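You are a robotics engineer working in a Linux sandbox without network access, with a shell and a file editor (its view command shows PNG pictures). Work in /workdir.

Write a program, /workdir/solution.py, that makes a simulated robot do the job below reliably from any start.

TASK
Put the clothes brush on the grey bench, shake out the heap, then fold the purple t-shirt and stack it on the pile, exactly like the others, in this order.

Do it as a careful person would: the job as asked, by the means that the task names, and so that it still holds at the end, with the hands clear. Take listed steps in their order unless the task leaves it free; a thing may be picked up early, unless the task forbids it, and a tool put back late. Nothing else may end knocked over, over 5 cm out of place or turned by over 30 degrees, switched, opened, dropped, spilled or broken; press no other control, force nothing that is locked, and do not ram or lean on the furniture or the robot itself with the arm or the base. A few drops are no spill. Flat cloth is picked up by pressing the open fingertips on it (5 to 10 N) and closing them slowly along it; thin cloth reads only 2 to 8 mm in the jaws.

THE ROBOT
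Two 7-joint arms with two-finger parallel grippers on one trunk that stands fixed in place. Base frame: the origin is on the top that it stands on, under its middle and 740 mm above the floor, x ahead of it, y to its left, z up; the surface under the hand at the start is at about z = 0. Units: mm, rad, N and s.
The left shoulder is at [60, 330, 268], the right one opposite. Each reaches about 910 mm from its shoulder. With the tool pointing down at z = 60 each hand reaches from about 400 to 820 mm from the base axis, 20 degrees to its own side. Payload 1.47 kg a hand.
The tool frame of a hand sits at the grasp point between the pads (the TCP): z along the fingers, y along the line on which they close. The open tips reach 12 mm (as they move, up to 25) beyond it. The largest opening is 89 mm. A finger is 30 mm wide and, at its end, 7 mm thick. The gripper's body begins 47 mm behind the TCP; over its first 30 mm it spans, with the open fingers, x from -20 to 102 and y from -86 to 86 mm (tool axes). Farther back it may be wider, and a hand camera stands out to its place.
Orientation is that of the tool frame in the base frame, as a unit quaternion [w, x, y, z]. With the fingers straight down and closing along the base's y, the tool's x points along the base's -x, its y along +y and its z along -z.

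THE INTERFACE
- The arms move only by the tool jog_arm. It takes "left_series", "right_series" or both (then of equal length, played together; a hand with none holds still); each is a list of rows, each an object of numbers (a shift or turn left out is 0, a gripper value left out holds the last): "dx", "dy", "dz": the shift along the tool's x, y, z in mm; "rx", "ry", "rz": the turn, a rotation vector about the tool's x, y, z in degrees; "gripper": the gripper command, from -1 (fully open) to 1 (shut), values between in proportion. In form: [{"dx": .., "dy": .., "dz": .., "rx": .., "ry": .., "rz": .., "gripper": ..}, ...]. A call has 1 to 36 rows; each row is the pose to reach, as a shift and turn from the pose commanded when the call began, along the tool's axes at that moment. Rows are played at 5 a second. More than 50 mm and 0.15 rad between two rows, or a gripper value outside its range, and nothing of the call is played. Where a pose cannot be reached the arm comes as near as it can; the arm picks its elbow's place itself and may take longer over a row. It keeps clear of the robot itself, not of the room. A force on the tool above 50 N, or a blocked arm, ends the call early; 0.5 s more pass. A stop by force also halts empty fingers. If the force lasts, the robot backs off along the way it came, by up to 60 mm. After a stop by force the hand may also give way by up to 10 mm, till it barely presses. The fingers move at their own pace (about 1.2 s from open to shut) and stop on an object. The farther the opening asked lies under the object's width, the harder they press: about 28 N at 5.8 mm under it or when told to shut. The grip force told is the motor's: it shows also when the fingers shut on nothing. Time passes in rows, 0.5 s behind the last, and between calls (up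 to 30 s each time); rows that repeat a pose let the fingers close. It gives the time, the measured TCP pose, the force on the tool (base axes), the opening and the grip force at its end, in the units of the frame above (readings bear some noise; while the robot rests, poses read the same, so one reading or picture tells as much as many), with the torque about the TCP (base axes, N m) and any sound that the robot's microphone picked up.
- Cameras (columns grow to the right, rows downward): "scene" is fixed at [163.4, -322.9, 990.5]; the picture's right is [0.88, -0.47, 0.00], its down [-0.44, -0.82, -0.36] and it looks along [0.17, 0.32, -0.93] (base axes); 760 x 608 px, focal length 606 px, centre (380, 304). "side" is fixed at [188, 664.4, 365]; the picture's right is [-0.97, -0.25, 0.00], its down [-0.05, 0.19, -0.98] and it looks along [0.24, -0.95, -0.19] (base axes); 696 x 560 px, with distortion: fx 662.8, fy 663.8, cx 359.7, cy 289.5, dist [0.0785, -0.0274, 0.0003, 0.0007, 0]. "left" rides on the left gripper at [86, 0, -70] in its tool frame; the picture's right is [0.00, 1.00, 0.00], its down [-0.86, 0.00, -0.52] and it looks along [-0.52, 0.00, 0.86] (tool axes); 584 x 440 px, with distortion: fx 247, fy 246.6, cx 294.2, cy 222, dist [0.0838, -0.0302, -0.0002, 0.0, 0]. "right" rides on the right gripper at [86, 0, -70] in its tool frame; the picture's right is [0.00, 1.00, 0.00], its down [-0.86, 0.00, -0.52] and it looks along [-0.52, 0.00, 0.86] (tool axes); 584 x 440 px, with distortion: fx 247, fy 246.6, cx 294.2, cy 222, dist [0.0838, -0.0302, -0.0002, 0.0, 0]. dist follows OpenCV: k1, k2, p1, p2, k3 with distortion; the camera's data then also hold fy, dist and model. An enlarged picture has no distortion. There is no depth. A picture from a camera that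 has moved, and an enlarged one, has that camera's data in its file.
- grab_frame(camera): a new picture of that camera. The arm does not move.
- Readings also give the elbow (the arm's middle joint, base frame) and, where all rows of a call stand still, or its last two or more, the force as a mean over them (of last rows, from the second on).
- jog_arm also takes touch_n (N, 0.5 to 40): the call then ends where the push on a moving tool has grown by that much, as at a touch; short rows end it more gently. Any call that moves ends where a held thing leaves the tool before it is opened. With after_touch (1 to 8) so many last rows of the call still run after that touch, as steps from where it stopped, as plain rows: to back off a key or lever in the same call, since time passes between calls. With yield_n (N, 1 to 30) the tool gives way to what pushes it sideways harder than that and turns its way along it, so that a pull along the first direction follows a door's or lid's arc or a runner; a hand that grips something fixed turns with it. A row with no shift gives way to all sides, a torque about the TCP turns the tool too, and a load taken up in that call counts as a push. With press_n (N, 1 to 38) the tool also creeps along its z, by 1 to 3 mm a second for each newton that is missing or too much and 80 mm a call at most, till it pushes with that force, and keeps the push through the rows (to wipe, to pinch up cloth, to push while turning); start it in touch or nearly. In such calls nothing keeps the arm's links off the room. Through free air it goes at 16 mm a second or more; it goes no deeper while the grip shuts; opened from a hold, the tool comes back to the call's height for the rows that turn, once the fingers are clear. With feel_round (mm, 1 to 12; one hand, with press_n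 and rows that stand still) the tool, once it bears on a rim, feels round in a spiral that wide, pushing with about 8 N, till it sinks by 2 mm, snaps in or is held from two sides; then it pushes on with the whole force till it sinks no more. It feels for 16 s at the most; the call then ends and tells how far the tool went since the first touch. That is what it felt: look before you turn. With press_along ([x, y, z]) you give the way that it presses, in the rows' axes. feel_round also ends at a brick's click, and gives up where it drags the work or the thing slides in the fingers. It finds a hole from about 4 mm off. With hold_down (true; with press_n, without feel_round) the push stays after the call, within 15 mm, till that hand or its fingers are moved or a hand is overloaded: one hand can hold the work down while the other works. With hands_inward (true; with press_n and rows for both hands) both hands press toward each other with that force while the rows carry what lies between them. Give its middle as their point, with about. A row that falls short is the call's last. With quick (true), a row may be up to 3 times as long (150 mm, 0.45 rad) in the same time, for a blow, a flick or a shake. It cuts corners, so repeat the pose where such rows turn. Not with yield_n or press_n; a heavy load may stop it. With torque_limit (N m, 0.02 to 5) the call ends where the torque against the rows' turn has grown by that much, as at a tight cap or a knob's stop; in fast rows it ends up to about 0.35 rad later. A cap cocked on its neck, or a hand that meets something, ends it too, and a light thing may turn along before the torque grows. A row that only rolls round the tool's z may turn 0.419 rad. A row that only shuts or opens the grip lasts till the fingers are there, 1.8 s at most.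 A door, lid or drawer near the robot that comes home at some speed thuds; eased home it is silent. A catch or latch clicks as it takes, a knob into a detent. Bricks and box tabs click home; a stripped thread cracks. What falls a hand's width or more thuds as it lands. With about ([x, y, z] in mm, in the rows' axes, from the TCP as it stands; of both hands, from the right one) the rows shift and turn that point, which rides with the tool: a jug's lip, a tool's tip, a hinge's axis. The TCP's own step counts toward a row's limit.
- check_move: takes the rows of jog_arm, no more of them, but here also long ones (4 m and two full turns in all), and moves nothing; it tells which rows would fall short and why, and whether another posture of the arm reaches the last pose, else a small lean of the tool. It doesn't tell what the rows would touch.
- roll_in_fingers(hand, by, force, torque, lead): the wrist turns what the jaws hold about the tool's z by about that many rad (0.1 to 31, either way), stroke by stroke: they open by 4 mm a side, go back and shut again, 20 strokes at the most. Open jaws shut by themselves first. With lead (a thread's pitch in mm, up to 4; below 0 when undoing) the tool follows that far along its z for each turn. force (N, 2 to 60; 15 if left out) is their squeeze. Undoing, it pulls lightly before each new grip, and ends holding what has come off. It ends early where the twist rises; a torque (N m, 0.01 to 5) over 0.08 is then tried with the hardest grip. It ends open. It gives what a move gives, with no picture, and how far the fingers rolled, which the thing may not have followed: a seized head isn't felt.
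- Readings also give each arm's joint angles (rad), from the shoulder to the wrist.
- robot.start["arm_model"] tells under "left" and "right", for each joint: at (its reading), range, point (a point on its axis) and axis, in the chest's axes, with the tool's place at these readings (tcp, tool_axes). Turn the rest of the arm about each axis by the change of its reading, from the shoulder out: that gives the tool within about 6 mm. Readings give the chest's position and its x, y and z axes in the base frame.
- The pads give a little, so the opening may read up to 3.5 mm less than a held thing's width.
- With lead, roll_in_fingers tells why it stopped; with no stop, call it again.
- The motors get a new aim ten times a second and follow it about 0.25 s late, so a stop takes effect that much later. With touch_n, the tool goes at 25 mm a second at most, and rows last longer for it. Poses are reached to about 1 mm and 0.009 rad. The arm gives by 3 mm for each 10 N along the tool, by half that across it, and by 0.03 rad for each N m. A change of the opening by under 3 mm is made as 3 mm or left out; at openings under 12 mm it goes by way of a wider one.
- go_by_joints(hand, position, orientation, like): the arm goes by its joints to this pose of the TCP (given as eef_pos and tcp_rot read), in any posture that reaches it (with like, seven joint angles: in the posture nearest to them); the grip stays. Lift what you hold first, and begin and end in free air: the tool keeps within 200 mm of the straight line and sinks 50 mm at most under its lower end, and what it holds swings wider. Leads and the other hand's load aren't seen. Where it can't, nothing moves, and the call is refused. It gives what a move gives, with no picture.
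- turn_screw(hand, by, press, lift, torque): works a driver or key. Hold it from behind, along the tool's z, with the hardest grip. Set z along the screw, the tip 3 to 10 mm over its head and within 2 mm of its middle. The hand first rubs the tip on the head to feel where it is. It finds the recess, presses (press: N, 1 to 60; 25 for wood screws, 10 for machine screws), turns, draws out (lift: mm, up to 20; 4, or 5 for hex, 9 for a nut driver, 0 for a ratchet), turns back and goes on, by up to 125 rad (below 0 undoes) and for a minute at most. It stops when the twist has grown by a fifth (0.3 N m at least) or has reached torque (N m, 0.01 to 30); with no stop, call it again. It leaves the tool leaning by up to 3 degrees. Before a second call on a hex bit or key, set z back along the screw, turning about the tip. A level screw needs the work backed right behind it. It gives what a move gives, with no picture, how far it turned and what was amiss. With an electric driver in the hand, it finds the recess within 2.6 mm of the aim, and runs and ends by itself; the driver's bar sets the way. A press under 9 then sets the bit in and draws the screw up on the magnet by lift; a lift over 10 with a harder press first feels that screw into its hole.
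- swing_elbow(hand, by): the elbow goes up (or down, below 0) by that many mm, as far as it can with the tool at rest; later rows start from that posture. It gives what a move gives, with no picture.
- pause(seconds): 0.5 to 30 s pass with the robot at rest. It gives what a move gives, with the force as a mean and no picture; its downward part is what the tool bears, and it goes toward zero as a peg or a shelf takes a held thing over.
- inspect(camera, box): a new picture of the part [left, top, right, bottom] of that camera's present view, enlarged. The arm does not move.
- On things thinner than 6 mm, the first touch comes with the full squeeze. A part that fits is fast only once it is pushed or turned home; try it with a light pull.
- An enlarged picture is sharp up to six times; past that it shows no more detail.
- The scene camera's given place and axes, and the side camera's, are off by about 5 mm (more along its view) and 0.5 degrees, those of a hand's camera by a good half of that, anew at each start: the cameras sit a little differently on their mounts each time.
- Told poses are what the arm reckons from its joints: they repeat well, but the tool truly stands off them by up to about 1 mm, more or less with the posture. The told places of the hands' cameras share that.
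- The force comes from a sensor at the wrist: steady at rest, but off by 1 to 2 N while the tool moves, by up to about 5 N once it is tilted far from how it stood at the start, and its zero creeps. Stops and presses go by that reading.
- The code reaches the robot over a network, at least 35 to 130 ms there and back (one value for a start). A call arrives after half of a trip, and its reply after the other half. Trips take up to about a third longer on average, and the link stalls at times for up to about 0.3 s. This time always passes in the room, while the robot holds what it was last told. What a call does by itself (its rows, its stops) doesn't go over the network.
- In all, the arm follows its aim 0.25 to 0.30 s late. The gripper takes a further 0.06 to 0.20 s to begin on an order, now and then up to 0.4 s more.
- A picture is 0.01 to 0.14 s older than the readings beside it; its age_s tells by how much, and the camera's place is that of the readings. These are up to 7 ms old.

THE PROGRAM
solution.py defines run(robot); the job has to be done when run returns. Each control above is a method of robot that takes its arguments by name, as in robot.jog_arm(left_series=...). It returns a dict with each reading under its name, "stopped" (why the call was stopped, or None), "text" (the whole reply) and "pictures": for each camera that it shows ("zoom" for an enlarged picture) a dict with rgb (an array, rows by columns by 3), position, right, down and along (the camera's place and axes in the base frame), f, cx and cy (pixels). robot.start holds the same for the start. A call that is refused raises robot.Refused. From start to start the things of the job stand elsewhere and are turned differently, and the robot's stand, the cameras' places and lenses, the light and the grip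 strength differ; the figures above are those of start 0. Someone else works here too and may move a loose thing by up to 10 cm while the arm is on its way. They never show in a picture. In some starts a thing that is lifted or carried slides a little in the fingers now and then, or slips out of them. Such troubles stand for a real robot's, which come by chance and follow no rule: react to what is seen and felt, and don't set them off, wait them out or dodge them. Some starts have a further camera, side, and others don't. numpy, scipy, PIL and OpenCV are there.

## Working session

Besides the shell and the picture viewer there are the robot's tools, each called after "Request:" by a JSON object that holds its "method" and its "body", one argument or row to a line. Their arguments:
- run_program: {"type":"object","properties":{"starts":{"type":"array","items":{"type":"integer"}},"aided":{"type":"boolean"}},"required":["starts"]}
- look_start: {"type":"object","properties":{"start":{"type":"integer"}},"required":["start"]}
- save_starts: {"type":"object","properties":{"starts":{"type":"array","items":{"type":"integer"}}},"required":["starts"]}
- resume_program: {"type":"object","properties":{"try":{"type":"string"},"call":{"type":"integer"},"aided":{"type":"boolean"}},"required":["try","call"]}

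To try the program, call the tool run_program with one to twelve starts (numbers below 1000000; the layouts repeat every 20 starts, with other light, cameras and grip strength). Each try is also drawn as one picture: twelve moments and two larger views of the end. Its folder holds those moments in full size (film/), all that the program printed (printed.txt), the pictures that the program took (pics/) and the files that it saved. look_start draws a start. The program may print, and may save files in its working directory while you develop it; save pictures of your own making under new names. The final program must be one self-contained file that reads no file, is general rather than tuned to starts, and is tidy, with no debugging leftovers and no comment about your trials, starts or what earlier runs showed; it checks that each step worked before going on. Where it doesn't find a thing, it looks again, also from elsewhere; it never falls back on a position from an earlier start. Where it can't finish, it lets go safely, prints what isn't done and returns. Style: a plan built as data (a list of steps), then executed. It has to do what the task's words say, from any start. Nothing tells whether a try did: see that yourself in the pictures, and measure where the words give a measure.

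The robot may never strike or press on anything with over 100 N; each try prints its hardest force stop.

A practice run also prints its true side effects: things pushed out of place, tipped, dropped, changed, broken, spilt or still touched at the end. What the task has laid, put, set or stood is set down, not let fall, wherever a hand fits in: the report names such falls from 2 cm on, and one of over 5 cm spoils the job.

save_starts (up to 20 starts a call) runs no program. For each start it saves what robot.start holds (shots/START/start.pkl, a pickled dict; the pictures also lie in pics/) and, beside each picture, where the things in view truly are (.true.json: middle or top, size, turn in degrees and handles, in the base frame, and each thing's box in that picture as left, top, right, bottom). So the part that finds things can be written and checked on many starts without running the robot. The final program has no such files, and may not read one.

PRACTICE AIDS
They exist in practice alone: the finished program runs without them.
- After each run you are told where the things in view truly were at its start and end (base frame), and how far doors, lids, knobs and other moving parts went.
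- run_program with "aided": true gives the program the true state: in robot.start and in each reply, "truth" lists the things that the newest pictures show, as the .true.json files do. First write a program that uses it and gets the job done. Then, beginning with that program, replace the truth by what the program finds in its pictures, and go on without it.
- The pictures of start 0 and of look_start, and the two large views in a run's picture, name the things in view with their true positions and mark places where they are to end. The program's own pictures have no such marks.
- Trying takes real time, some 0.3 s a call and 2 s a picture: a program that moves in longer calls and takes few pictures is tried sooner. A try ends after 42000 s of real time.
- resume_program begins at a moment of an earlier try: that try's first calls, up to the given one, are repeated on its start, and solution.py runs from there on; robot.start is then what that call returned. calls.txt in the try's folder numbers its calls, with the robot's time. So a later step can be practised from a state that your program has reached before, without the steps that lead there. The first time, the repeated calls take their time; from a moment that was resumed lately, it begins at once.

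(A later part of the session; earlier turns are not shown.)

```bash
cd /workdir; cat dev/p2.py; cat dev/p3.py
```

```text
# ---------------------------------------------------------------- seeing
# The hand cameras' pictures are laid onto a level plane: row and column of that map are x and y.

CELL = 2.5
MAP_ORIGIN = np.array([-200.0, -1100.0])
MAP = np.stack(np.meshgrid(np.arange(MAP_ORIGIN[0], 850, CELL), np.arange(MAP_ORIGIN[1], 950, CELL), indexing="ij"), -1)
COLOURS = {                     # log(red / green) and log(blue / green), less those of the bench
    "bench": (0.01, -0.01), "shirt": (0.13, 0.48), "pile": (0.39, 0.22), "tray": (-0.38, 0.29),
    "board": (0.24, -0.39), "brush": (0.36, -0.32), "rag": (0.75, -1.05)}
OPEN_FINGER = np.array([        # one finger and half the gripper in a picture, in focal lengths from its middle
    [0.55, 0.14], [0.37, 0.14], [0.32, 0.40], [0.48, 0.74], [0.0, 0.74], [0.0, 1.0], [1.3, 1.0], [1.25, 0.84], [0.93, 0.55]])
SHUT_FINGER = np.array([[0.0, 0.03], [0.14, 0.03], [0.3, 0.5], [0.75, 0.8], [0.8, 1.0], [0.0, 1.0]])


def disc(diameter):
    size = 2 * round(diameter / CELL / 2) + 1
    return cv2.getStructuringElement(cv2.MORPH_ELLIPSE, (size, size))


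def opened(mask, diameter):
    return cv2.morphologyEx(mask.astype(np.uint8), cv2.MORPH_OPEN, disc(diameter)) > 0


def closed(mask, diameter):
    return cv2.morphologyEx(mask.astype(np.uint8), cv2.MORPH_CLOSE, disc(diameter)) > 0


def grown(mask, by):
    return cv2.dilate(mask.astype(np.uint8), disc(2 * by)) > 0


def area(mask):
    return np.count_nonzero(mask) * CELL ** 2


def to_cells(points):
    """Places as the (column, row) pairs that OpenCV draws with."""
    return np.round((np.asarray(points) - MAP_ORIGIN) / CELL)[..., ::-1].astype(np.int32)


def value_at(layer, points):
    cells = np.clip(to_cells(points), 0, [layer.shape[1] - 1, layer.shape[0] - 1])
    return layer[cells[..., 1], cells[..., 0]]


def filled(outline):
    return cv2.fillPoly(np.zeros(MAP.shape[:2], np.uint8), [to_cells(outline)], 1) > 0


def outlines(mask):
    """The outer outlines of a mask's patches, the largest first."""
    found, _ = cv2.findContours(mask.astype(np.uint8), cv2.RETR_EXTERNAL, cv2.CHAIN_APPROX_NONE)
    return [MAP_ORIGIN + CELL * line[:, 0, ::-1] for line in sorted(found, key=cv2.contourArea, reverse=True)]


def box_round(points, near_angle=None):
    """The rectangle that fits an outline best, along its longer side or the side nearest a given angle."""
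    def spread(angle):
        local = turned(points, -angle)
        low, high = np.percentile(local, [4, 96], axis=0)
        return np.minimum(np.abs(np.minimum(local - low, high - local).min(axis=1)), 12).mean(), angle, low, high
    _, angle, low, high = min((spread(angle) for angle in np.arange(-45, 45, 0.5)), key=lambda fit: fit[0])
    middle, size = turned((low + high) / 2, angle), high - low
    crosswise = size[1] > size[0] if near_angle is None else abs(wrap(angle - near_angle, 0, 180)) > 45
    if crosswise:
        angle, size = angle + 90, size[::-1]
    return Box(middle, tuple(size), wrap(angle, near_angle or 0.0, 180))


def project(picture, points):
    """The pixels of points in a picture, and their place in focal lengths from its middle."""
    offset = (points - picture["position"]).astype(np.float32)
    depth = np.maximum(offset @ np.float32(picture["along"]), 1)
    x, y = offset @ np.float32(picture["right"]) / depth, offset @ np.float32(picture["down"]) / depth
    k1, k2 = picture.get("dist", (0, 0))[:2]
    square = np.minimum(x * x + y * y, 2.6)
    scale = 1 + k1 * square + k2 * square * square
    return (np.float32(picture["cx"] + picture["f"] * scale * x),
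            np.float32(picture["cy"] + picture.get("fy", picture["f"]) * scale * y))


class View:
    """Hand camera pictures seen from above, as if everything lay at one height, or at those of a map.

    The top of a heap seems to lie beside it; carve keeps only what all pictures show as shirt.
    """

    def __init__(self, pictures, z, room, carve=False, fingers_open=True):
        self.room = room
        on_bench = room.beyond(MAP) < 0 if room else True
        points = np.dstack([MAP, np.full(MAP.shape[:2], z)])
        layers, weights = [], []
        for picture in pictures:
            u, v = project(picture, points)
            colour = np.log(cv2.GaussianBlur(picture["rgb"].astype(np.float32), (0, 0), 0.7) + 2)
            layer = cv2.remap(colour, u, v, cv2.INTER_LINEAR)
            free = cv2.remap(self.unmasked(picture, fingers_open), u, v, cv2.INTER_NEAREST) > 0
            free &= ~self.behind(picture.get("links", ()), np.asarray(picture["position"]), np.min(z))
            weight = free / length(points - picture["position"])
            layers.append(layer - self.bench_colour(layer[weight * on_bench > 0.8 * np.max(weight * on_bench)]))
            blue = layers[-1][..., 2] - layers[-1][..., 1]
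            weights.append(weight * np.where(carve & (np.abs(blue) < 0.12), 10, 1))
        best = np.argmax(weights, axis=0)
        colour = np.take_along_axis(np.array(layers), best[None, :, :, None], axis=0)[0]
        self.seen = np.max(weights, axis=0) > 0
        self.light = colour[..., 1]
        self.tint = colour[..., [0, 2]] - colour[..., [1]]
        self.kind = np.argmin([self.unlike(np.float32(tint)) for tint in COLOURS.values()], axis=0)

    def unlike(self, tint):
        """The distance from a colour, which a camera may show somewhat paler or stronger."""
        strength = np.clip(self.tint @ tint / (tint @ tint), 0.8, 1.3)
        return length(self.tint - strength[..., None] * tint)

    @staticmethod
    def unmasked(picture, fingers_open):
        free = np.ones(picture["rgb"].shape[:2], np.uint8)
        for side in (1, -1):
            corners = (OPEN_FINGER if fingers_open else SHUT_FINGER) * [side, 1] * picture["f"] + [picture["cx"], picture["cy"]]
            cv2.fillPoly(free, [corners.astype(np.int32)], 0)
        return free

    @staticmethod
    def behind(links, eye, z):
        """Where the arms' links, given as points along them, hide the plane."""
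        hidden = np.zeros(MAP.shape[:2], np.uint8)
        for point in links:
            if point[2] < eye[2] - 60:
                scale = (eye[2] - z) / (eye[2] - point[2])
                centre = eye[:2] + scale * (point[:2] - eye[:2])
                cv2.circle(hidden, to_cells(centre).tolist(), round(55 * scale / CELL), 1, -1)
        return hidden > 0

    @staticmethod
    def bench_colour(samples):
        """The bench is the commonest grey among the brighter samples."""
        samples = samples[samples[:, 1] > np.percentile(samples[:, 1], 25)][::5]
        tint = samples[:, [0, 2]] - samples[:, [1]]
        grey = np.array([0.02, -0.08])
        for radius in (0.22, 0.14, 0.08):
            distance = length(tint - grey)
            near = distance <= max(radius, np.percentile(distance, 3))
            grey = np.median(tint[near], axis=0)
        return np.median(samples[near, 1]) + np.float32([grey[0], 0, grey[1]])

    def mask(self, colour):
        """Where a colour is seen, on the bench or over one of its open edges."""
        walled = (MAP[..., 0] > self.room.back + 15) | (MAP[..., 1] < self.room.right)
        return self.seen & (self.kind == list(COLOURS).index(colour)) & ~walled & (self.room.beyond(MAP) < 100)


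def find_room(view):
    """The bench ends in a dark seam at the back wall, and in a change of colour at either side."""
    x, y = MAP[:, 0, 0], MAP[0, :, 1]
    ahead = np.abs(y) < 330
    rows = np.nonzero((x > 560) & (view.seen[:, ahead].mean(axis=1) > 0.7))[0]
    back = x[rows[np.argmin([np.median(view.light[row, ahead & view.seen[row]]) for row in rows])]] - 10
    band = (x > back - 260) & (x < back - 40)
    layers = cv2.GaussianBlur(np.dstack([view.light, view.tint]), (0, 0), 1.5)
    slope = (np.gradient(layers, axis=1) * ~grown(~view.seen, 12)[..., None])[band].mean(axis=0)
    edge = length(slope) * (np.abs(y - 20) > 250)
    trials = np.arange(-400, 250, CELL)
    score = sum(np.interp(trials + side * BENCH_SIZE[1] / 2, y, edge, 0, 0) for side in (1, -1))
    middle = trials[np.argmax(score)]
    return Room(back - BENCH_SIZE[0], back, middle - BENCH_SIZE[1] / 2, middle + BENCH_SIZE[1] / 2)


def find_box(view, colour, size, tolerance):
    """The patch of a colour whose rectangle is most like the given size, or None."""
    mask = opened(closed(view.mask(colour), 8), min(28, size[1] / 2))
    boxes = []
    for line in outlines(mask)[:4]:
        if len(line) * CELL > size[0]:
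            boxes.append(box_round(line[~value_at(grown(~view.seen, 6), line)] if len(line) > 200 else line))
    best = min(boxes, key=lambda box: np.abs(np.subtract(box.size, size)).max(), default=None)
    return best if best and np.abs(np.subtract(best.size, size)).max() < tolerance else None


def patch_middle(view, colour, otherwise):
    patches = outlines(opened(view.mask(colour), 20))
    return (patches[0].min(axis=0) + patches[0].max(axis=0)) / 2 if patches else otherwise


# ---------------------------------------------------------------- the shirt
# Places on the shirt are (down from the back of the neck, out from its middle line).

HALF_PATTERN = np.array([(-5, 0), (-17, 72), (2, 90), (44, 203), (154, 367), (276, 285), (255, 243), (664, 240)], float)
PATTERN = np.vstack([HALF_PATTERN, HALF_PATTERN[:0:-1] * [1, -1]])
LANDMARKS = {                   # where to pinch, the way into the cloth there, and how far off a hold may be
    "hem": ((635, 211), -135, 85), "shoulder": ((66, 190), -22, 85), "sleeve": ((170, 332), -78, 110)}
FOLD_ENDS = np.array([(54.0, 162.0), (638.0, 150.0)])       # where to pinch for a side fold: shoulder and hem
SLEEVE_GRIPS = np.array([(146, 310), (138, 295), (128, 280), (120, 266), (130, 252), (150, 248)], float)
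HEM_GRIPS = np.array([(637, 212), (630, 204), (617, 200), (607, 190)], float)
PRINT = Box(np.array([208.0, 0.0]), (120.0, 220.0), 0.0)
STEP = 8.0                      # between the points of an outline


def along_outline(line, smooth=0.0):
    """Even points along a closed line, and their outward normals."""
    ring = np.vstack([line, line[:1]])
    run = np.concatenate([[0], np.cumsum(length(np.diff(ring, axis=0)))])
    marks = np.arange(0, run[-1], STEP)

    def at(shift):
        return np.column_stack([np.interp(marks + shift, run, axis, period=run[-1]) for axis in ring.T])
    tangent = at(5 + smooth) - at(-5 - smooth)
    winding = np.sign(cv2.contourArea(line.astype(np.float32), True))
    return at(0), turned(tangent / np.maximum(length(tangent), 1e-6)[:, None], -90 * winding)


def depth_map(mask):
    """The distance from a mask's edge: above zero inside it, below zero outside."""
    inside, outside = (cv2.distanceTransform(part.astype(np.uint8), cv2.DIST_L2, 5) for part in (mask, ~mask))
    return CELL * (inside - outside)


SEAM, SEAM_NORMALS = along_outline(PATTERN)
PATTERN_DEPTH = depth_map(filled(PATTERN))
FABRIC = MAP[::8, ::8][PATTERN_DEPTH[::8, ::8] > 0]
FABRIC_CELL = (8 * CELL) ** 2


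@dataclass
class Placement:
    """Where the flat pattern lies; sign is -1 for a part that lies turned over."""
    origin: np.ndarray
    angle: float
    sign: int = 1

    def turn(self, vectors):
        return turned(np.asarray(vectors) * [1, self.sign], self.angle)

    def place(self, points):
        return self.origin + self.turn(points)

    def on_shirt(self, places):
        return turned(np.asarray(places) - self.origin, -self.angle) * [1, self.sign]


@dataclass
class Hold:
    """How the shirt was last laid: the ends of the held line, as it would lie with no slack."""
    ends: np.ndarray
    trail: np.ndarray           # from that line toward the rest of the shirt
    slack: float                # how far short of that line the hands let go

    def depth(self, places):
        return (np.asarray(places) - self.ends[0]) @ self.trail

    def mirrored(self, places):
        return places - 2 * self.depth(places)[..., None] * self.trail

    def flap(self, main):
        """The placement of what hung on the other side of the line."""
        return Placement(self.mirrored(main.origin), 2 * bearing(self.trail) + 180 - main.angle, -main.sign)


class Shirt:
    """The shirt as a view shows it."""

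    def __init__(self, view):
        lines = outlines(closed(opened(view.mask("shirt"), 6), 12))
        if not lines or area(filled(lines[0])) < 6000:
            raise Trouble("the purple t-shirt is not in sight")
        self.view = view
        self.mask = filled(lines[0])
        self.depth = depth_map(self.mask)
        self.points = MAP[::2, ::2][self.mask[::2, ::2]]
        edge, normals = along_outline(lines[0], smooth=4)
        true_edge = ~value_at(grown(~view.seen, 10), edge)
        self.hidden = STEP * np.count_nonzero(~true_edge)
        self.edge, self.normals = edge[true_edge], normals[true_edge]
        self.tree = cKDTree(np.hstack([self.edge, 25 * self.normals]))
        self.print = self.printed()

    def tip(self, toward):
        """The farthest point in a direction, the way into the cloth from there, and the area around it."""
        reach = self.points @ toward
        tip = self.points[reach > reach.max() - 4].mean(axis=0)
        near = self.points[length(self.points - tip) < 60]
        return tip, bearing(near.mean(axis=0) - tip), len(near) * (2 * CELL) ** 2

    def inside(self, place, depth):
        """The point nearest to a place that lies so deep within the outline."""
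        deep = self.points[value_at(self.depth, self.points) >= min(depth, self.depth.max() - 5)]
        return deep[np.argmin(length(deep - place))]

    def folded(self, near_angle):
        """The rectangle round the folded shirt, along the line midway between its sides."""
        box = box_round(self.edge, near_angle)
        local, outward_across = box.local(self.edge), self.normals @ direction(box.angle + 90)
        sides = [local[(side * outward_across > 0.85) & (side * local[:, 1] > box.size[1] / 4)] for side in (1, -1)]
        if min(map(len, sides)) < 12:
            raise Trouble("the folded shirt has no straight sides")
        angle = box.angle + math.degrees(np.mean([np.polyfit(*side.T, 1)[0] for side in sides]))
        low, high = np.percentile(turned(self.edge, -angle), [1, 99], axis=0)
        return Box(turned((low + high) / 2, angle), tuple(high - low), angle)

    def printed(self):
        """The places of the dark print, which is on the front."""
        light = cv2.GaussianBlur(self.view.light, (0, 0), 1.0)
        around = cv2.morphologyEx(np.where(self.mask, light, -9).astype(np.float32), cv2.MORPH_CLOSE, disc(70))
        blue = cv2.GaussianBlur(self.view.tint[..., 1], (0, 0), 1.5)
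        dark = (around - light > 0.27) & (blue < 0.85 * np.median(blue[self.mask]))
        return MAP[opened(dark & (self.depth > 5) & self.view.seen, 18)]

    def gaps(self, placement):
        """How far each point of the pattern's edge is from a like piece of outline, and from which."""
        return self.tree.query(np.hstack([placement.place(SEAM), 25 * placement.turn(SEAM_NORMALS)]))

    def settle(self, placement, weights, scales=(30, 22, 16, 12, 10, 10)):
        """Draw the weighted part of the pattern's edge onto the outline."""
        for scale in scales:
            gap, index = self.gaps(placement)
            weight = weights * np.exp(-(gap / scale) ** 2 / 2)
            points, normals = placement.place(SEAM), self.normals[index]
            centre = np.average(points, axis=0, weights=weights + 1e-9)
            slopes = np.column_stack([normals, (turned(points - centre, 90) * normals).sum(axis=1) / 200])
            errors = ((self.edge[index] - points) * normals).sum(axis=1)
            shift = np.linalg.solve((slopes.T * weight) @ slopes + np.eye(3), (slopes.T * weight) @ errors)
            angle = math.degrees(shift[2] / 200)
            placement = Placement(centre + shift[:2] + turned(placement.origin - centre, angle),
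                                  placement.angle + angle, placement.sign)
        return placement

    def guesses(self, count=48):
        """Placements for which many pieces of the outline vote."""
        found = []
        for angle in range(0, 360, 4):
            outer, inner = np.nonzero(self.normals @ turned(SEAM_NORMALS, angle).T > 0.96)
            origins = self.edge[outer] - turned(SEAM, angle)[inner]
            votes, xs, ys = np.histogram2d(*origins.T, bins=[np.arange(-400, 1200, 12), np.arange(-1200, 1400, 12)])
            votes = cv2.GaussianBlur(votes, (0, 0), 1.0)
            rows, columns = np.nonzero(votes == cv2.dilate(votes, np.ones((7, 7))))
            for peak in np.argsort(-votes[rows, columns])[:4]:
                found.append((votes[rows[peak], columns[peak]], Placement(np.array([xs[rows[peak]], ys[columns[peak]]]) + 6.0, angle)))
        chosen = []
        for _, guess in sorted(found, key=lambda item: -item[0]):
            if len(chosen) < count and all(length(guess.place(FOLD_ENDS) - other.place(FOLD_ENDS)).max() > 60 for other in chosen):
                chosen.append(guess)
        return chosen


class Fit:
    """The pattern, folded along the line by which it was held, laid over the shirt's outline."""

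    def __init__(self, shirt, hold, guess):
        self.shirt, self.hold = shirt, hold
        self.main = shirt.settle(guess, self.flat(guess))
        self.flap = shirt.settle(hold.flap(self.main), self.flat(hold.flap(self.main)), scales=(25, 18, 12, 10))
        self.main, self.flap = sorted((self.main, self.flap), key=lambda part: -np.sum(hold.depth(part.place(FABRIC)) > 0))
        self.held = self.main.on_shirt(hold.ends)
        matched = np.zeros(len(shirt.edge))
        missing, covered = 0.0, np.zeros(len(shirt.points[::16]), bool)
        for part in (self.main, self.flap):
            gap, index = shirt.gaps(part)
            np.maximum.at(matched, index, self.flat(part) * np.exp(-(gap / 9) ** 2 / 2))
            fabric = part.place(FABRIC)
            fabric = fabric[(hold.depth(fabric) > hold.slack + 30) & value_at(shirt.view.seen, fabric)]
            missing += np.clip(-value_at(shirt.depth, fabric) / 25, 0, 1).sum() * FABRIC_CELL
            covered |= value_at(PATTERN_DEPTH, part.on_shirt(shirt.points[::16])) > -12
        extra = np.count_nonzero(~covered & (hold.depth(shirt.points[::16]) > 2 * hold.slack + 30)) * FABRIC_CELL
        inset = value_at(PATTERN_DEPTH, self.held)
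        astray = np.maximum(np.abs(inset - 20) - 35, 0).sum()
        misprinted = np.all([PRINT.distance(part.on_shirt(shirt.print)) > 25 for part in (self.main, self.flap)], axis=0)
        misprinted &= hold.depth(shirt.print) > 2 * hold.slack + 30
        self.score = STEP * matched.sum() - (missing / 2 + extra) / 80 - 3 * astray - area(misprinted) / 10

    @classmethod
    def best(cls, shirt, hold):
        return max((cls(shirt, hold, guess) for guess in shirt.guesses()), key=lambda fit: fit.score)

    def flat(self, part):
        """Which points of the pattern's edge lie clear of the held line in this part."""
        return (self.hold.depth(part.place(SEAM)) > self.hold.slack + 15).astype(float)

    def locate(self, point, spread=130, share=0.55):
        """The placement around a point of the shirt, if the outline bears it out there."""
        part = self.main if self.hold.depth(self.main.place(point)) > 0 else self.flap
        away = length(SEAM - point)
        local = self.shirt.settle(part, self.flat(part) * np.exp(-(away / spread) ** 2 / 2))
        borne_out = np.mean(self.shirt.gaps(local)[0][away < 80] < 15) > share
        return local if borne_out and value_at(self.shirt.depth, local.place(point)) > 10 else None

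    def spots(self):
        """The landmarks that can be pinched: (name, side) -> place, way into the cloth, and doubt."""
        spots = {}
        for (name, (point, inward, tolerance)), side in itertools.product(LANDMARKS.items(), (1, -1)):
            point = np.multiply(point, [1, side])
            off = length(self.held - point)
            if off.min() < tolerance:
                end = self.hold.ends[np.argmin(off)] + self.hold.slack * self.hold.trail
                place = self.shirt.inside(end, 16)
                near = self.shirt.points[length(self.shirt.points - place) < 70]
                spots[name, side] = place, bearing(near.mean(axis=0) - place), off.min() / 100
            elif local := self.locate(point):
                other = self.flap if local.sign == self.main.sign else self.main
                overlap = value_at(PATTERN_DEPTH, other.on_shirt(local.place(point))) > -10
                spots[name, side] = local.place(point), bearing(local.turn(direction(inward * side))), 1.0 * overlap
        return spots

    def free_side(self):
        """The side of the shirt away from the held line, if that line runs down the other side."""
        side = -np.sign(self.held[:, 1].mean())
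        lengthwise = abs(self.hold.trail @ direction(self.main.angle)) < 0.4
        return side if lengthwise and -side * self.held[:, 1].mean() > 90 else None

    def fold_ends(self):
        """The shoulder and hem ends of the free side's fold line, if the shirt lies spread with its hem to the right."""
        if not self.free_side():
            return None
        points = FOLD_ENDS * [1, self.free_side()]
        parts = [self.locate(point, spread=170, share=0.42) for point in points]
        if not all(parts):
            return None
        ends = np.array([part.place(point) for part, point in zip(parts, points)])
        return ends if -55 < ends[0, 1] - ends[1, 1] - length(points[1] - points[0]) < 40 else None

    def face_up(self):
        return area(PRINT.distance(self.main.on_shirt(self.shirt.print)) < 20) > 450
```

```bash
cd /workdir; sed -n 1,360p dev/p4.py
```

```text
# ---------------------------------------------------------------- the job

BRUSH_SIZE, BRUSH_HEIGHT = (122.0, 42.0), 30.0
TRAY_SIZE, TRAY_HEIGHT = (310.0, 230.0), 50.0
PILE_SEEN, PILE_HEIGHT = (340.0, 276.0), 44.0       # the pile's top, short of the collar's points
PACKET = (362.0, 284.0)                             # the folded shirt
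PINCH_OPENING = 60.0
PLEAT = 20.0                    # a fold comes to lie so far beyond the fingertips that laid it
HANG_X = 235.0                  # the shirt hangs clear of the arms' feet here
COLLAR_Y = 260.0                # the right hand still reaches the collar here
SCOOP = dict(hem_bite=38.0, hem_thick=7.0, hem_slant=9.0, bite=42.0, thick=13.0, slant=24.0, force=4.0, inset=30.0, short=17.0, arc=145.0,
             end_slant=5.0, grip=12.0, touch=-200.0, finish=125.0, start_slant=40.0, crowd=115.0, sag=0.0, held=12.0)


class Job:
    def __init__(self, robot):
        self.robot = robot
        self.arms = Arms(robot)
        self.room = self.pile = self.lane = self.hem_y = None
        self.tray_place = self.tray_home = None
        self.hold = self.fit = self.corner = self.seen = self.strip = self.packet = None
        self.stacked = False
        self.face_up = False        # known from an earlier sight of the print, which a flap may hide

    # ------------------------------------------------------------ looking

    def picture(self, hand):
        """A picture by a hand's camera, with points along the links that may stand in its way."""
        reply = self.robot.grab_frame(camera=hand)
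        links = []
        for arm in HANDS:
            position, turn = self.arms.tcp(arm)
            joints = [SHOULDER[arm] * [1, 1, 0], SHOULDER[arm], self.arms.now[arm + "_elbow"], position - turn.apply([0, 0, 247])]
            for start, end in itertools.pairwise(joints + [position] * (arm != hand)):
                links += list(np.linspace(start, end, 8))
        return {**reply["pictures"][hand], "links": links}

    def look(self, places, z=340.0, heading=None):
        """Pictures from above a place for each hand named."""
        paths = {}
        for hand, place in places.items():
            facing = outward(hand, place) if heading is None else heading
            offset = place - 84 * direction(facing) - SHOULDER[hand][:2]
            place = SHOULDER[hand][:2] + np.clip(length(offset) + 34, 340, 700) * direction(bearing(offset))
            paths[hand] = [{"z": max(self.arms.pose(hand)[2], min(z, 200))},
                           {"place": place, "z": z, "heading": facing, "lean": 22, **UPRIGHT, "opening": WIDE_OPEN}]
        self.arms.move(paths)
        return [self.picture(hand) for hand in places]

    def rest(self, *hands):
        """Move hands up and aside, out of the other one's way."""
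        places = {"left": np.array([270.0, 590.0]), "right": np.array([300.0, max(-560.0, self.room.right + 160)])}
        self.arms.move({hand: [{"z": max(self.arms.pose(hand)[2], 160)},
                               {"place": places[hand], "z": 310, "heading": outward(hand, places[hand]), **UPRIGHT, "opening": WIDE_OPEN}]
                        for hand in hands})

    def work_with(self, hand):
        self.rest(*(other for other in HANDS if other != hand))
        return hand

    def find(self, what, hand, near, size, heights, tolerance=28):
        """Find a thing by its colour and size, from above a place and else from around it."""
        for shift in ((0, 0), (20, 20), (-70, 70), (70, -70), (0, 150)):
            pictures = self.look({hand: near + shift})
            for top, lies_there in heights:
                view = View(pictures, top - 2, self.room)
                box = find_box(view, what, size, tolerance)
                if box and lies_there(box.middle):
                    return box, top
            near = patch_middle(view, what, near) if size[1] > 100 else near
        raise Trouble(f"the {what} is not in sight")

    def on_pile(self, place):
        return self.pile.distance(place) < 0

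    def floor(self, place):
        return PILE_HEIGHT * self.on_pile(place)

    def see_shirt(self, z=5.0, heaped=False):
        """Look over the whole lane with both hands; again from elsewhere if a part was hidden."""
        middle, pictures = np.array([self.room.back - 220, self.hem_y + 335]), []
        for shift, apart in (([0, 0], 190), ([-130, 0], 260), ([-60, -260], 190)):
            pictures += self.look({hand: middle + shift + [0, SIDE[hand] * apart] for hand in HANDS}, heading=0)
            if heaped and len(pictures) < 4:
                continue
            view = View(pictures, z, self.room, carve=heaped)
            if area(opened(view.mask("shirt"), 20)) > 15000 and Shirt(view).hidden < 60:
                break
        return Shirt(view)

    def find_pile(self, near):
        top, _ = self.find("pile", self.work_with("right"), near, PILE_SEEN, [(PILE_HEIGHT, lambda _: True)])
        self.pile = Box(top.middle, PACKET, top.angle)

    def survey(self):
        for hand in sorted(HANDS, key=lambda hand: -SIDE[hand] * self.arms.pose(hand)[1]):
            pose = np.array([415, 20 + 350 * SIDE[hand], 375, 0, 24, 0, 0.0])
            self.arms.unwind(hand, pose[:3], orientation(hand, pose))
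        pictures = [self.picture(hand) for hand in HANDS]
        self.room = self.arms.room = find_room(View(pictures, 0.0, None))
        view = View(pictures, 0.0, self.room)
        ends = {"pile": self.room.right + 350, "tray": self.room.left - 200}
        rough = {what: patch_middle(view, what, np.array([self.room.back - 350, y])) for what, y in ends.items()}
        self.find_pile(rough["pile"])
        self.tray_place = rough["tray"]
        self.lane = (self.pile.corners()[:, 1].max() + 10, self.room.left - 5)
        self.hem_y = max(self.lane[0] + 22, min(-130, self.room.left - 650))

    # ------------------------------------------------------------ the brush and the tray

    def grasp(self, hand, place, heading, z, opening, width):
        """Take a rigid thing from above."""
        self.arms.move({hand: [{"place": place, "z": max(z + 130, 220), "heading": heading, **UPRIGHT, "opening": opening},
                               {"z": z + 45, "speed": STEADY}]}, speed=STEADY)
        if not self.arms.move({hand: [{"z": z}]}, speed=5, touch_n=6):
            self.arms.move({hand: [{"opening": 0}, {}, {}]}, speed=SLOW)
            if width[0] < self.arms.gap(hand) < width[1]:
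                self.arms.holding.add(hand)
                return
        self.arms.move({hand: [{"opening": opening}, {}, {"z": z + 120}]}, speed=STEADY)
        raise Trouble("the fingers did not close on the thing")

    def set_down(self, hand, z, opening):
        """Lower what the hand holds till it stands, at about z, and let go."""
        self.arms.move({hand: [{"z": min(z + 18, self.arms.pose(hand)[2])}]}, speed=SLOW)
        self.arms.move({hand: [{"z": max(z - 20, 3)}]}, speed=3, touch_n=2)
        self.arms.move({hand: [{"opening": opening}, {}, {}, {"z": z + 110}]}, speed=SLOW)

    def find_brush(self, near):
        return self.find("brush", "right", near, BRUSH_SIZE,
                         [(PILE_HEIGHT + BRUSH_HEIGHT, self.on_pile), (BRUSH_HEIGHT, lambda _: True)], tolerance=22)

    def free_place(self):
        """A clear place for the brush, right of the pile, and its heading there."""
        view = View(self.look({"right": np.array([self.room.back - 230, max(self.pile.middle[1] - 230, self.room.right + 140)])}), 0.0, self.room)
        bare = opened(view.mask("bench"), 6)
        clearance = depth_map(closed(bare, 10) & (MAP[..., 0] < self.room.back) & (self.pile.distance(MAP) > 20))
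        options = []
        for x, y, axis in itertools.product(np.arange(250, self.room.back - 90, 15),
                                            np.arange(self.room.right + 60, self.pile.middle[1] - 120, 15), (0, 45, 90, 135)):
            place = np.array([x, y])
            room = value_at(clearance, place + np.outer([-45, 0, 45], direction(axis))).min()
            options.append((min(room, 75) - self.pile.distance(place) / 10, room, place, heading_along("right", place, axis)))
        for _, room, place, heading in sorted(options, key=lambda option: -option[0]):
            if room > 40 and self.room.strain("right", place, heading) == 0:
                return place, heading
        raise Trouble("the bench has no free place for the brush")

    def put_brush_on_bench(self):
        place, heading = self.free_place()
        brush, top = self.find_brush(self.pile.at(0, 70))
        z = top - BRUSH_HEIGHT + 6
        self.grasp("right", brush.middle, heading_along("right", brush.middle, brush.angle), z, 80, (26, 50))
        self.arms.move({"right": [{"z": PILE_HEIGHT + 24}, {"place": place, "heading": heading}]}, speed=SLOW)
        self.set_down("right", 6, 66)
        brush, top = self.find_brush(place)
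        if top > BRUSH_HEIGHT or brush.middle[1] > self.pile.middle[1] or self.pile.distance(brush.corners()).min() < 5:
            raise Trouble("the brush does not lie clear of the pile")

    def parking_side(self):
        return 1 if self.room.left > 660 else -1

    def find_tray(self):
        hand = self.work_with("left" if self.tray_place[1] > -100 else "right")
        tray, _ = self.find("tray", hand, self.tray_place, TRAY_SIZE,
                            [(PILE_HEIGHT + TRAY_HEIGHT, self.on_pile), (TRAY_HEIGHT, lambda _: True)])
        return Box(tray.middle, TRAY_SIZE, wrap(tray.angle, 45 * self.parking_side(), 180))

    def tray_grip(self, tray, goal):
        """The strain, the hand, the wall and the turn for carrying the tray by the middle of a long wall."""
        options = []
        for hand, side, half_turn in itertools.product(HANDS, (1, -1), (0, 180)):
            wall = side * (TRAY_SIZE[1] / 2 - 4)
            strain = sum(self.room.strain(hand, box.at(0, wall), box.angle + half_turn, z=60) for box in (tray, goal))
            options.append((strain - SIDE[hand] * side + half_turn / 90, hand, wall, half_turn))
        return min(options)

    def carry_tray(self, tray, goal):
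        """The way leads round the foot of the arm that carries, and high over the shirt."""
        _, hand, wall, half_turn = self.tray_grip(tray, goal)
        foot, path = SHOULDER[self.work_with(hand)][:2], []
        ends = [(outward(hand, box.middle), length(box.middle - foot), box.angle, 230 if box.middle[0] > 280 else 120) for box in (tray, goal)]
        for around, radius, angle, z in np.linspace(*ends, 7):
            middle = np.clip(foot + radius * direction(around), [-200, self.room.right + 210], [self.room.back - 210, 1000])
            path.append({"place": Box(middle, TRAY_SIZE, angle).at(0, wall), "z": z, "heading": angle + half_turn})
        path[0]["place"], path[-1]["place"] = tray.at(0, wall), goal.at(0, wall)
        self.grasp(hand, path[0]["place"], path[0]["heading"], self.floor(tray.middle) + 16, 45, (0.8, 8))
        self.arms.move({hand: [{"z": self.floor(tray.middle) + 50, "speed": SLOW}, *path]}, speed=40)
        self.set_down(hand, self.floor(goal.middle) + 16, 45)
        self.tray_place = goal.middle

    def bring_tray(self, tray, goal, relay):
        """Move the tray till it stands at the goal; by way of a relay place if no hand reaches both."""
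        for _ in range(4):
            if length(tray.middle - goal.middle) < 20 and abs(tray.angle - goal.angle) < 10:
                return
            stops = [stop for stop in (goal, relay) if self.tray_grip(tray, stop)[0] < math.inf]
            if not stops:
                break
            self.carry_tray(tray, stops[0])
            tray = self.find_tray()
        raise Trouble("the tray does not get to its place")

    def park_tray(self):
        """The shirt needs the tray's place too, so the tray waits beside the foot of an arm."""
        tray, side = self.find_tray(), self.parking_side()
        self.tray_home = self.tray_home or tray
        wall = np.array([[TRAY_SIZE[1] / 2, 590 * side + along] for along in np.linspace(-155, 155, 12)])
        x = next((x for x in np.arange(30.0, -10.0, -5.0) if self.pile.distance(wall + [x, 0]).min() > 45), -10.0)
        self.bring_tray(tray, Box(np.array([x, 590.0 * side]), TRAY_SIZE, 90.0 * side), Box(self.pile.at(0, 10), TRAY_SIZE, self.pile.angle))

    def return_tray(self):
        relay = Box(np.array([self.room.back - 330, max(self.lane[0] + 170, 0)]), TRAY_SIZE, 0.0)
        self.bring_tray(self.find_tray(), self.tray_home, relay)

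    # ------------------------------------------------------------ handling cloth

    def easiest(self, hand, place, axis, freedom=90):
        """The strain and heading of the best pinch at a place, with the jaws closing about across an axis."""
        options = []
        for off in sorted(range(-freedom, freedom + 1, 15), key=abs):
            heading = heading_along(hand, place, axis + off)
            options.append((self.room.strain(hand, place, heading) + abs(off) / 3, heading))
        return min(options)

    def pinch(self, spots, top=5.0, opening=PINCH_OPENING):
        """Press the open fingertips on the cloth and close them along it. spots: hand -> (place, heading)."""
        if any(self.room.strain(hand, *spot) == math.inf for hand, spot in spots.items()):
            raise Trouble("the place to pinch is out of reach")
        self.arms.move({hand: [{"place": place, "z": top + 130, "heading": heading, **UPRIGHT, "opening": opening}]
                        for hand, (place, heading) in spots.items()})
        self.arms.move(dict.fromkeys(spots, [{"z": top + 4}]), speed=STEADY)
        self.arms.move({hand: [{}, {"opening": 0}, {}] for hand in spots}, speed=STEADY, press_n=6)
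        self.check_caught(spots)

    def check_caught(self, hands):
        if min(map(self.arms.gap, hands)) < 1.2:
            raise Trouble("the fingers caught no cloth")
        self.arms.holding |= set(hands)

    def scoop_path(self, hand, place, inward, bite, thickness, steepest):
        """The inner finger rests on the cloth at a place, while the outer one slides up to it along the bench."""
        gaps = np.arange(min(bite + 20, 86), 15.0, -6.0)
        slant = np.minimum(np.arcsin(thickness / (gaps + FINGER)), math.radians(steepest))
        beyond = np.interp(gaps, *FINGER_REACH) - TIP
        back = gaps / 2 * np.cos(slant) + beyond * np.sin(slant)
        z = (gaps / 2 + FINGER) * np.sin(slant) + beyond * np.cos(slant)
        heading = wrap(inward - 90, 0, 180)
        for tilt in sorted(range(-24, 25, 2), key=abs):
            poses = np.column_stack([place - np.outer(back, direction(inward)), z + abs(tilt) / 4, np.tile([heading, 0, tilt], (len(gaps), 1)),
                                     np.sign(wrap(inward - heading)) * np.degrees(slant), gaps])
            if np.min(self.room.margins(hand, poses)) >= 0:
                return [{name: pose[index] for name, index in Arms.POSE.items()} for pose in poses]
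        raise Trouble("the place to scoop is out of reach")

    def scoop(self, spots, *how):
        """Take all the layers at an end of the folded shirt; a pinch from above would get only the top ones."""
        paths = {hand: self.scoop_path(hand, place, *how) for hand, place in spots.items()}
        self.arms.move({hand: [{**path[0], "z": 135}] for hand, path in paths.items()})
        self.arms.move({hand: [{"z": path[0]["z"] + 6}] for hand, path in paths.items()}, speed=STEADY)
        self.arms.move({hand: [{}] * 5 for hand in paths}, speed=STEADY, press_n=SCOOP["force"])
        for hand, path in paths.items():
            offset = self.arms.pose(hand)[2] - path[0]["z"]
            for waypoint in path:
                waypoint["z"] += min(offset, 1.5)
        self.arms.move({hand: [*path[1:], {"opening": 0, "z": path[-1]["z"] + 2}, {}, {}] for hand, path in paths.items()}, speed=STEADY)
        self.check_caught(spots)

    def lay(self, start, end, slope_from, low, width=None):
        """Let what hangs from the bar come down at 45 degrees between two places, and let go of it."""
        run = length(end - start)
        slope = min(run, slope_from - low)
        width = width or self.arms.bar()[5]
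        self.arms.carry([{"place": start, "z": slope_from},
                         {"place": start + (end - start) * slope / run, "z": slope_from - slope},
                         {"place": end, "z": low, "width": width, "speed": SLOW}, {},
                         {"opening": 36}, {}, {"z": low + 90}])

    @staticmethod
    def smoothing_release(place, z, toward):
        """Waypoints that open the hands and stroke the end of the cloth over as they leave."""
        return [{"place": place, "z": z, "speed": SLOW}, {}, {"opening": 30}, {},
                {"place": place + 25 * direction(toward), "z": z + 22, "speed": SLOW}, {"z": z + 100, "slant": 0}]

    def note_hold(self, middle, width, trail, slack=0.0):
        trail = np.array([trail, 0.0])
        self.face_up = False
        self.hold = Hold(middle - slack * trail + np.outer([1, -1], [0, width / 2]), trail, slack)

    # ------------------------------------------------------------ shaking out

    def pinch_edge(self, angles):
        """Take the shirt by the most pointed bit of its edge, in one of some directions. Returns whether it is a corner."""
        shirt = self.see_shirt(z=10, heaped=True)
        options = []
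        for angle in angles:
            tip, inward, bulk = shirt.tip(direction(angle))
            strain, heading = self.easiest("left", tip + 28 * direction(inward), inward)
            options.append((bulk / 100 + strain / 2 + 40 * (abs(self.pile.distance(tip)) < 70), angle, tip, inward, heading, bulk))
        _, _, tip, inward, heading, bulk = min(options)
        self.rest("right")
        try:
            self.pinch({"left": (tip + 28 * direction(inward), heading)}, top=self.floor(tip) + 10)
        except Trouble:
            self.arms.move({"left": [{"z": 150, "opening": PINCH_OPENING}]})
            self.pinch({"left": (tip + 70 * direction(inward), heading)}, top=self.floor(tip) + 15)
            return False
        return bulk < 3600 and area(shirt.mask) > 110000

    def shake_and_trail(self, high, low):
        """Shake the shirt in the left hand, and lower it along the bench, so that its lowest end lies apart."""
        start = np.array([min(270.0, self.room.back - 410), max(self.lane[0] + 110, -150.0)])
        end = np.array([370.0, min(start[1] + high - low, self.room.left - 150)])
        half_way = np.array([start[0], (start[1] + end[1]) / 2])
        up, down = {"z": high}, {"z": high - 110}
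        self.arms.move({"left": [{"place": start + [20, 60], "z": 500, "heading": outward("left", start)}, {"place": start, **up},
                                 down, down, up, up, down, down, up, up, up, {"z": high - 40, "speed": 55},
                                 {"place": half_way, "z": (high + low) / 2 - 30, "speed": 55},
                                 {"place": end, "z": low, "heading": outward("left", end), "speed": 55}]})
        return start, end

    def pinch_tail(self, start, end):
        """Take the end of the trailed shirt with the right hand, if it hung at full length."""
        view = View(self.look({"right": np.minimum(start + 0.3 * (end - start), [400, 130])}, z=280, heading=0), 6.0, self.room)
        if area(opened(view.mask("shirt"), 20)) < 15000:
            return False
        tip, inward, _ = Shirt(view).tip(direction(bearing(start - end)))
        place = tip + 26 * direction(inward)
        strain, heading = self.easiest("right", place, inward)
        if length(place - end) < 0.6 * length(start - end) or strain == math.inf:
            return False
        self.pinch({"right": (place, heading)}, top=8)
        return True

    def take_off_pile(self):
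        """A shirt that came to lie badly on the pile goes back onto the bench."""
        view = View(self.look({self.work_with("right"): self.pile.middle}, z=370), PILE_HEIGHT + 12, self.room)
        if area(view.mask("shirt") & (self.pile.distance(MAP) < 0)) > 15000:
            place = Shirt(view).inside(self.pile.at(90, 90), 35)
            self.pinch({"right": (place, self.easiest("right", place, self.pile.angle)[1])}, top=self.floor(place) + 15)
            lane = np.array([370, min(self.hem_y + 360, 300)])
            self.arms.move({"right": [{"z": 340}, {"place": lane, "z": 300, "heading": 45},
                                      {"z": 50}, {"opening": 60}, {}, {"z": 220}]}, speed=70)
        self.stacked = False

    def shake_out(self):
        """The lowest point of a hanging shirt is a corner, so end with a corner in each hand."""
        if self.stacked:
            self.take_off_pile()
        corner, self.corner = self.corner, None
        if corner:
            self.pinch({self.work_with("left"): corner})
        by_corner = bool(corner) or self.pinch_edge(range(-180, 180, 15))
        for _ in range(4):
            start, end = self.shake_and_trail(*((840, 300) if by_corner else (740, 160)))
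            if by_corner and self.pinch_tail(start, end):
                self.stretch(540)
                return self.lay_away(470)
```

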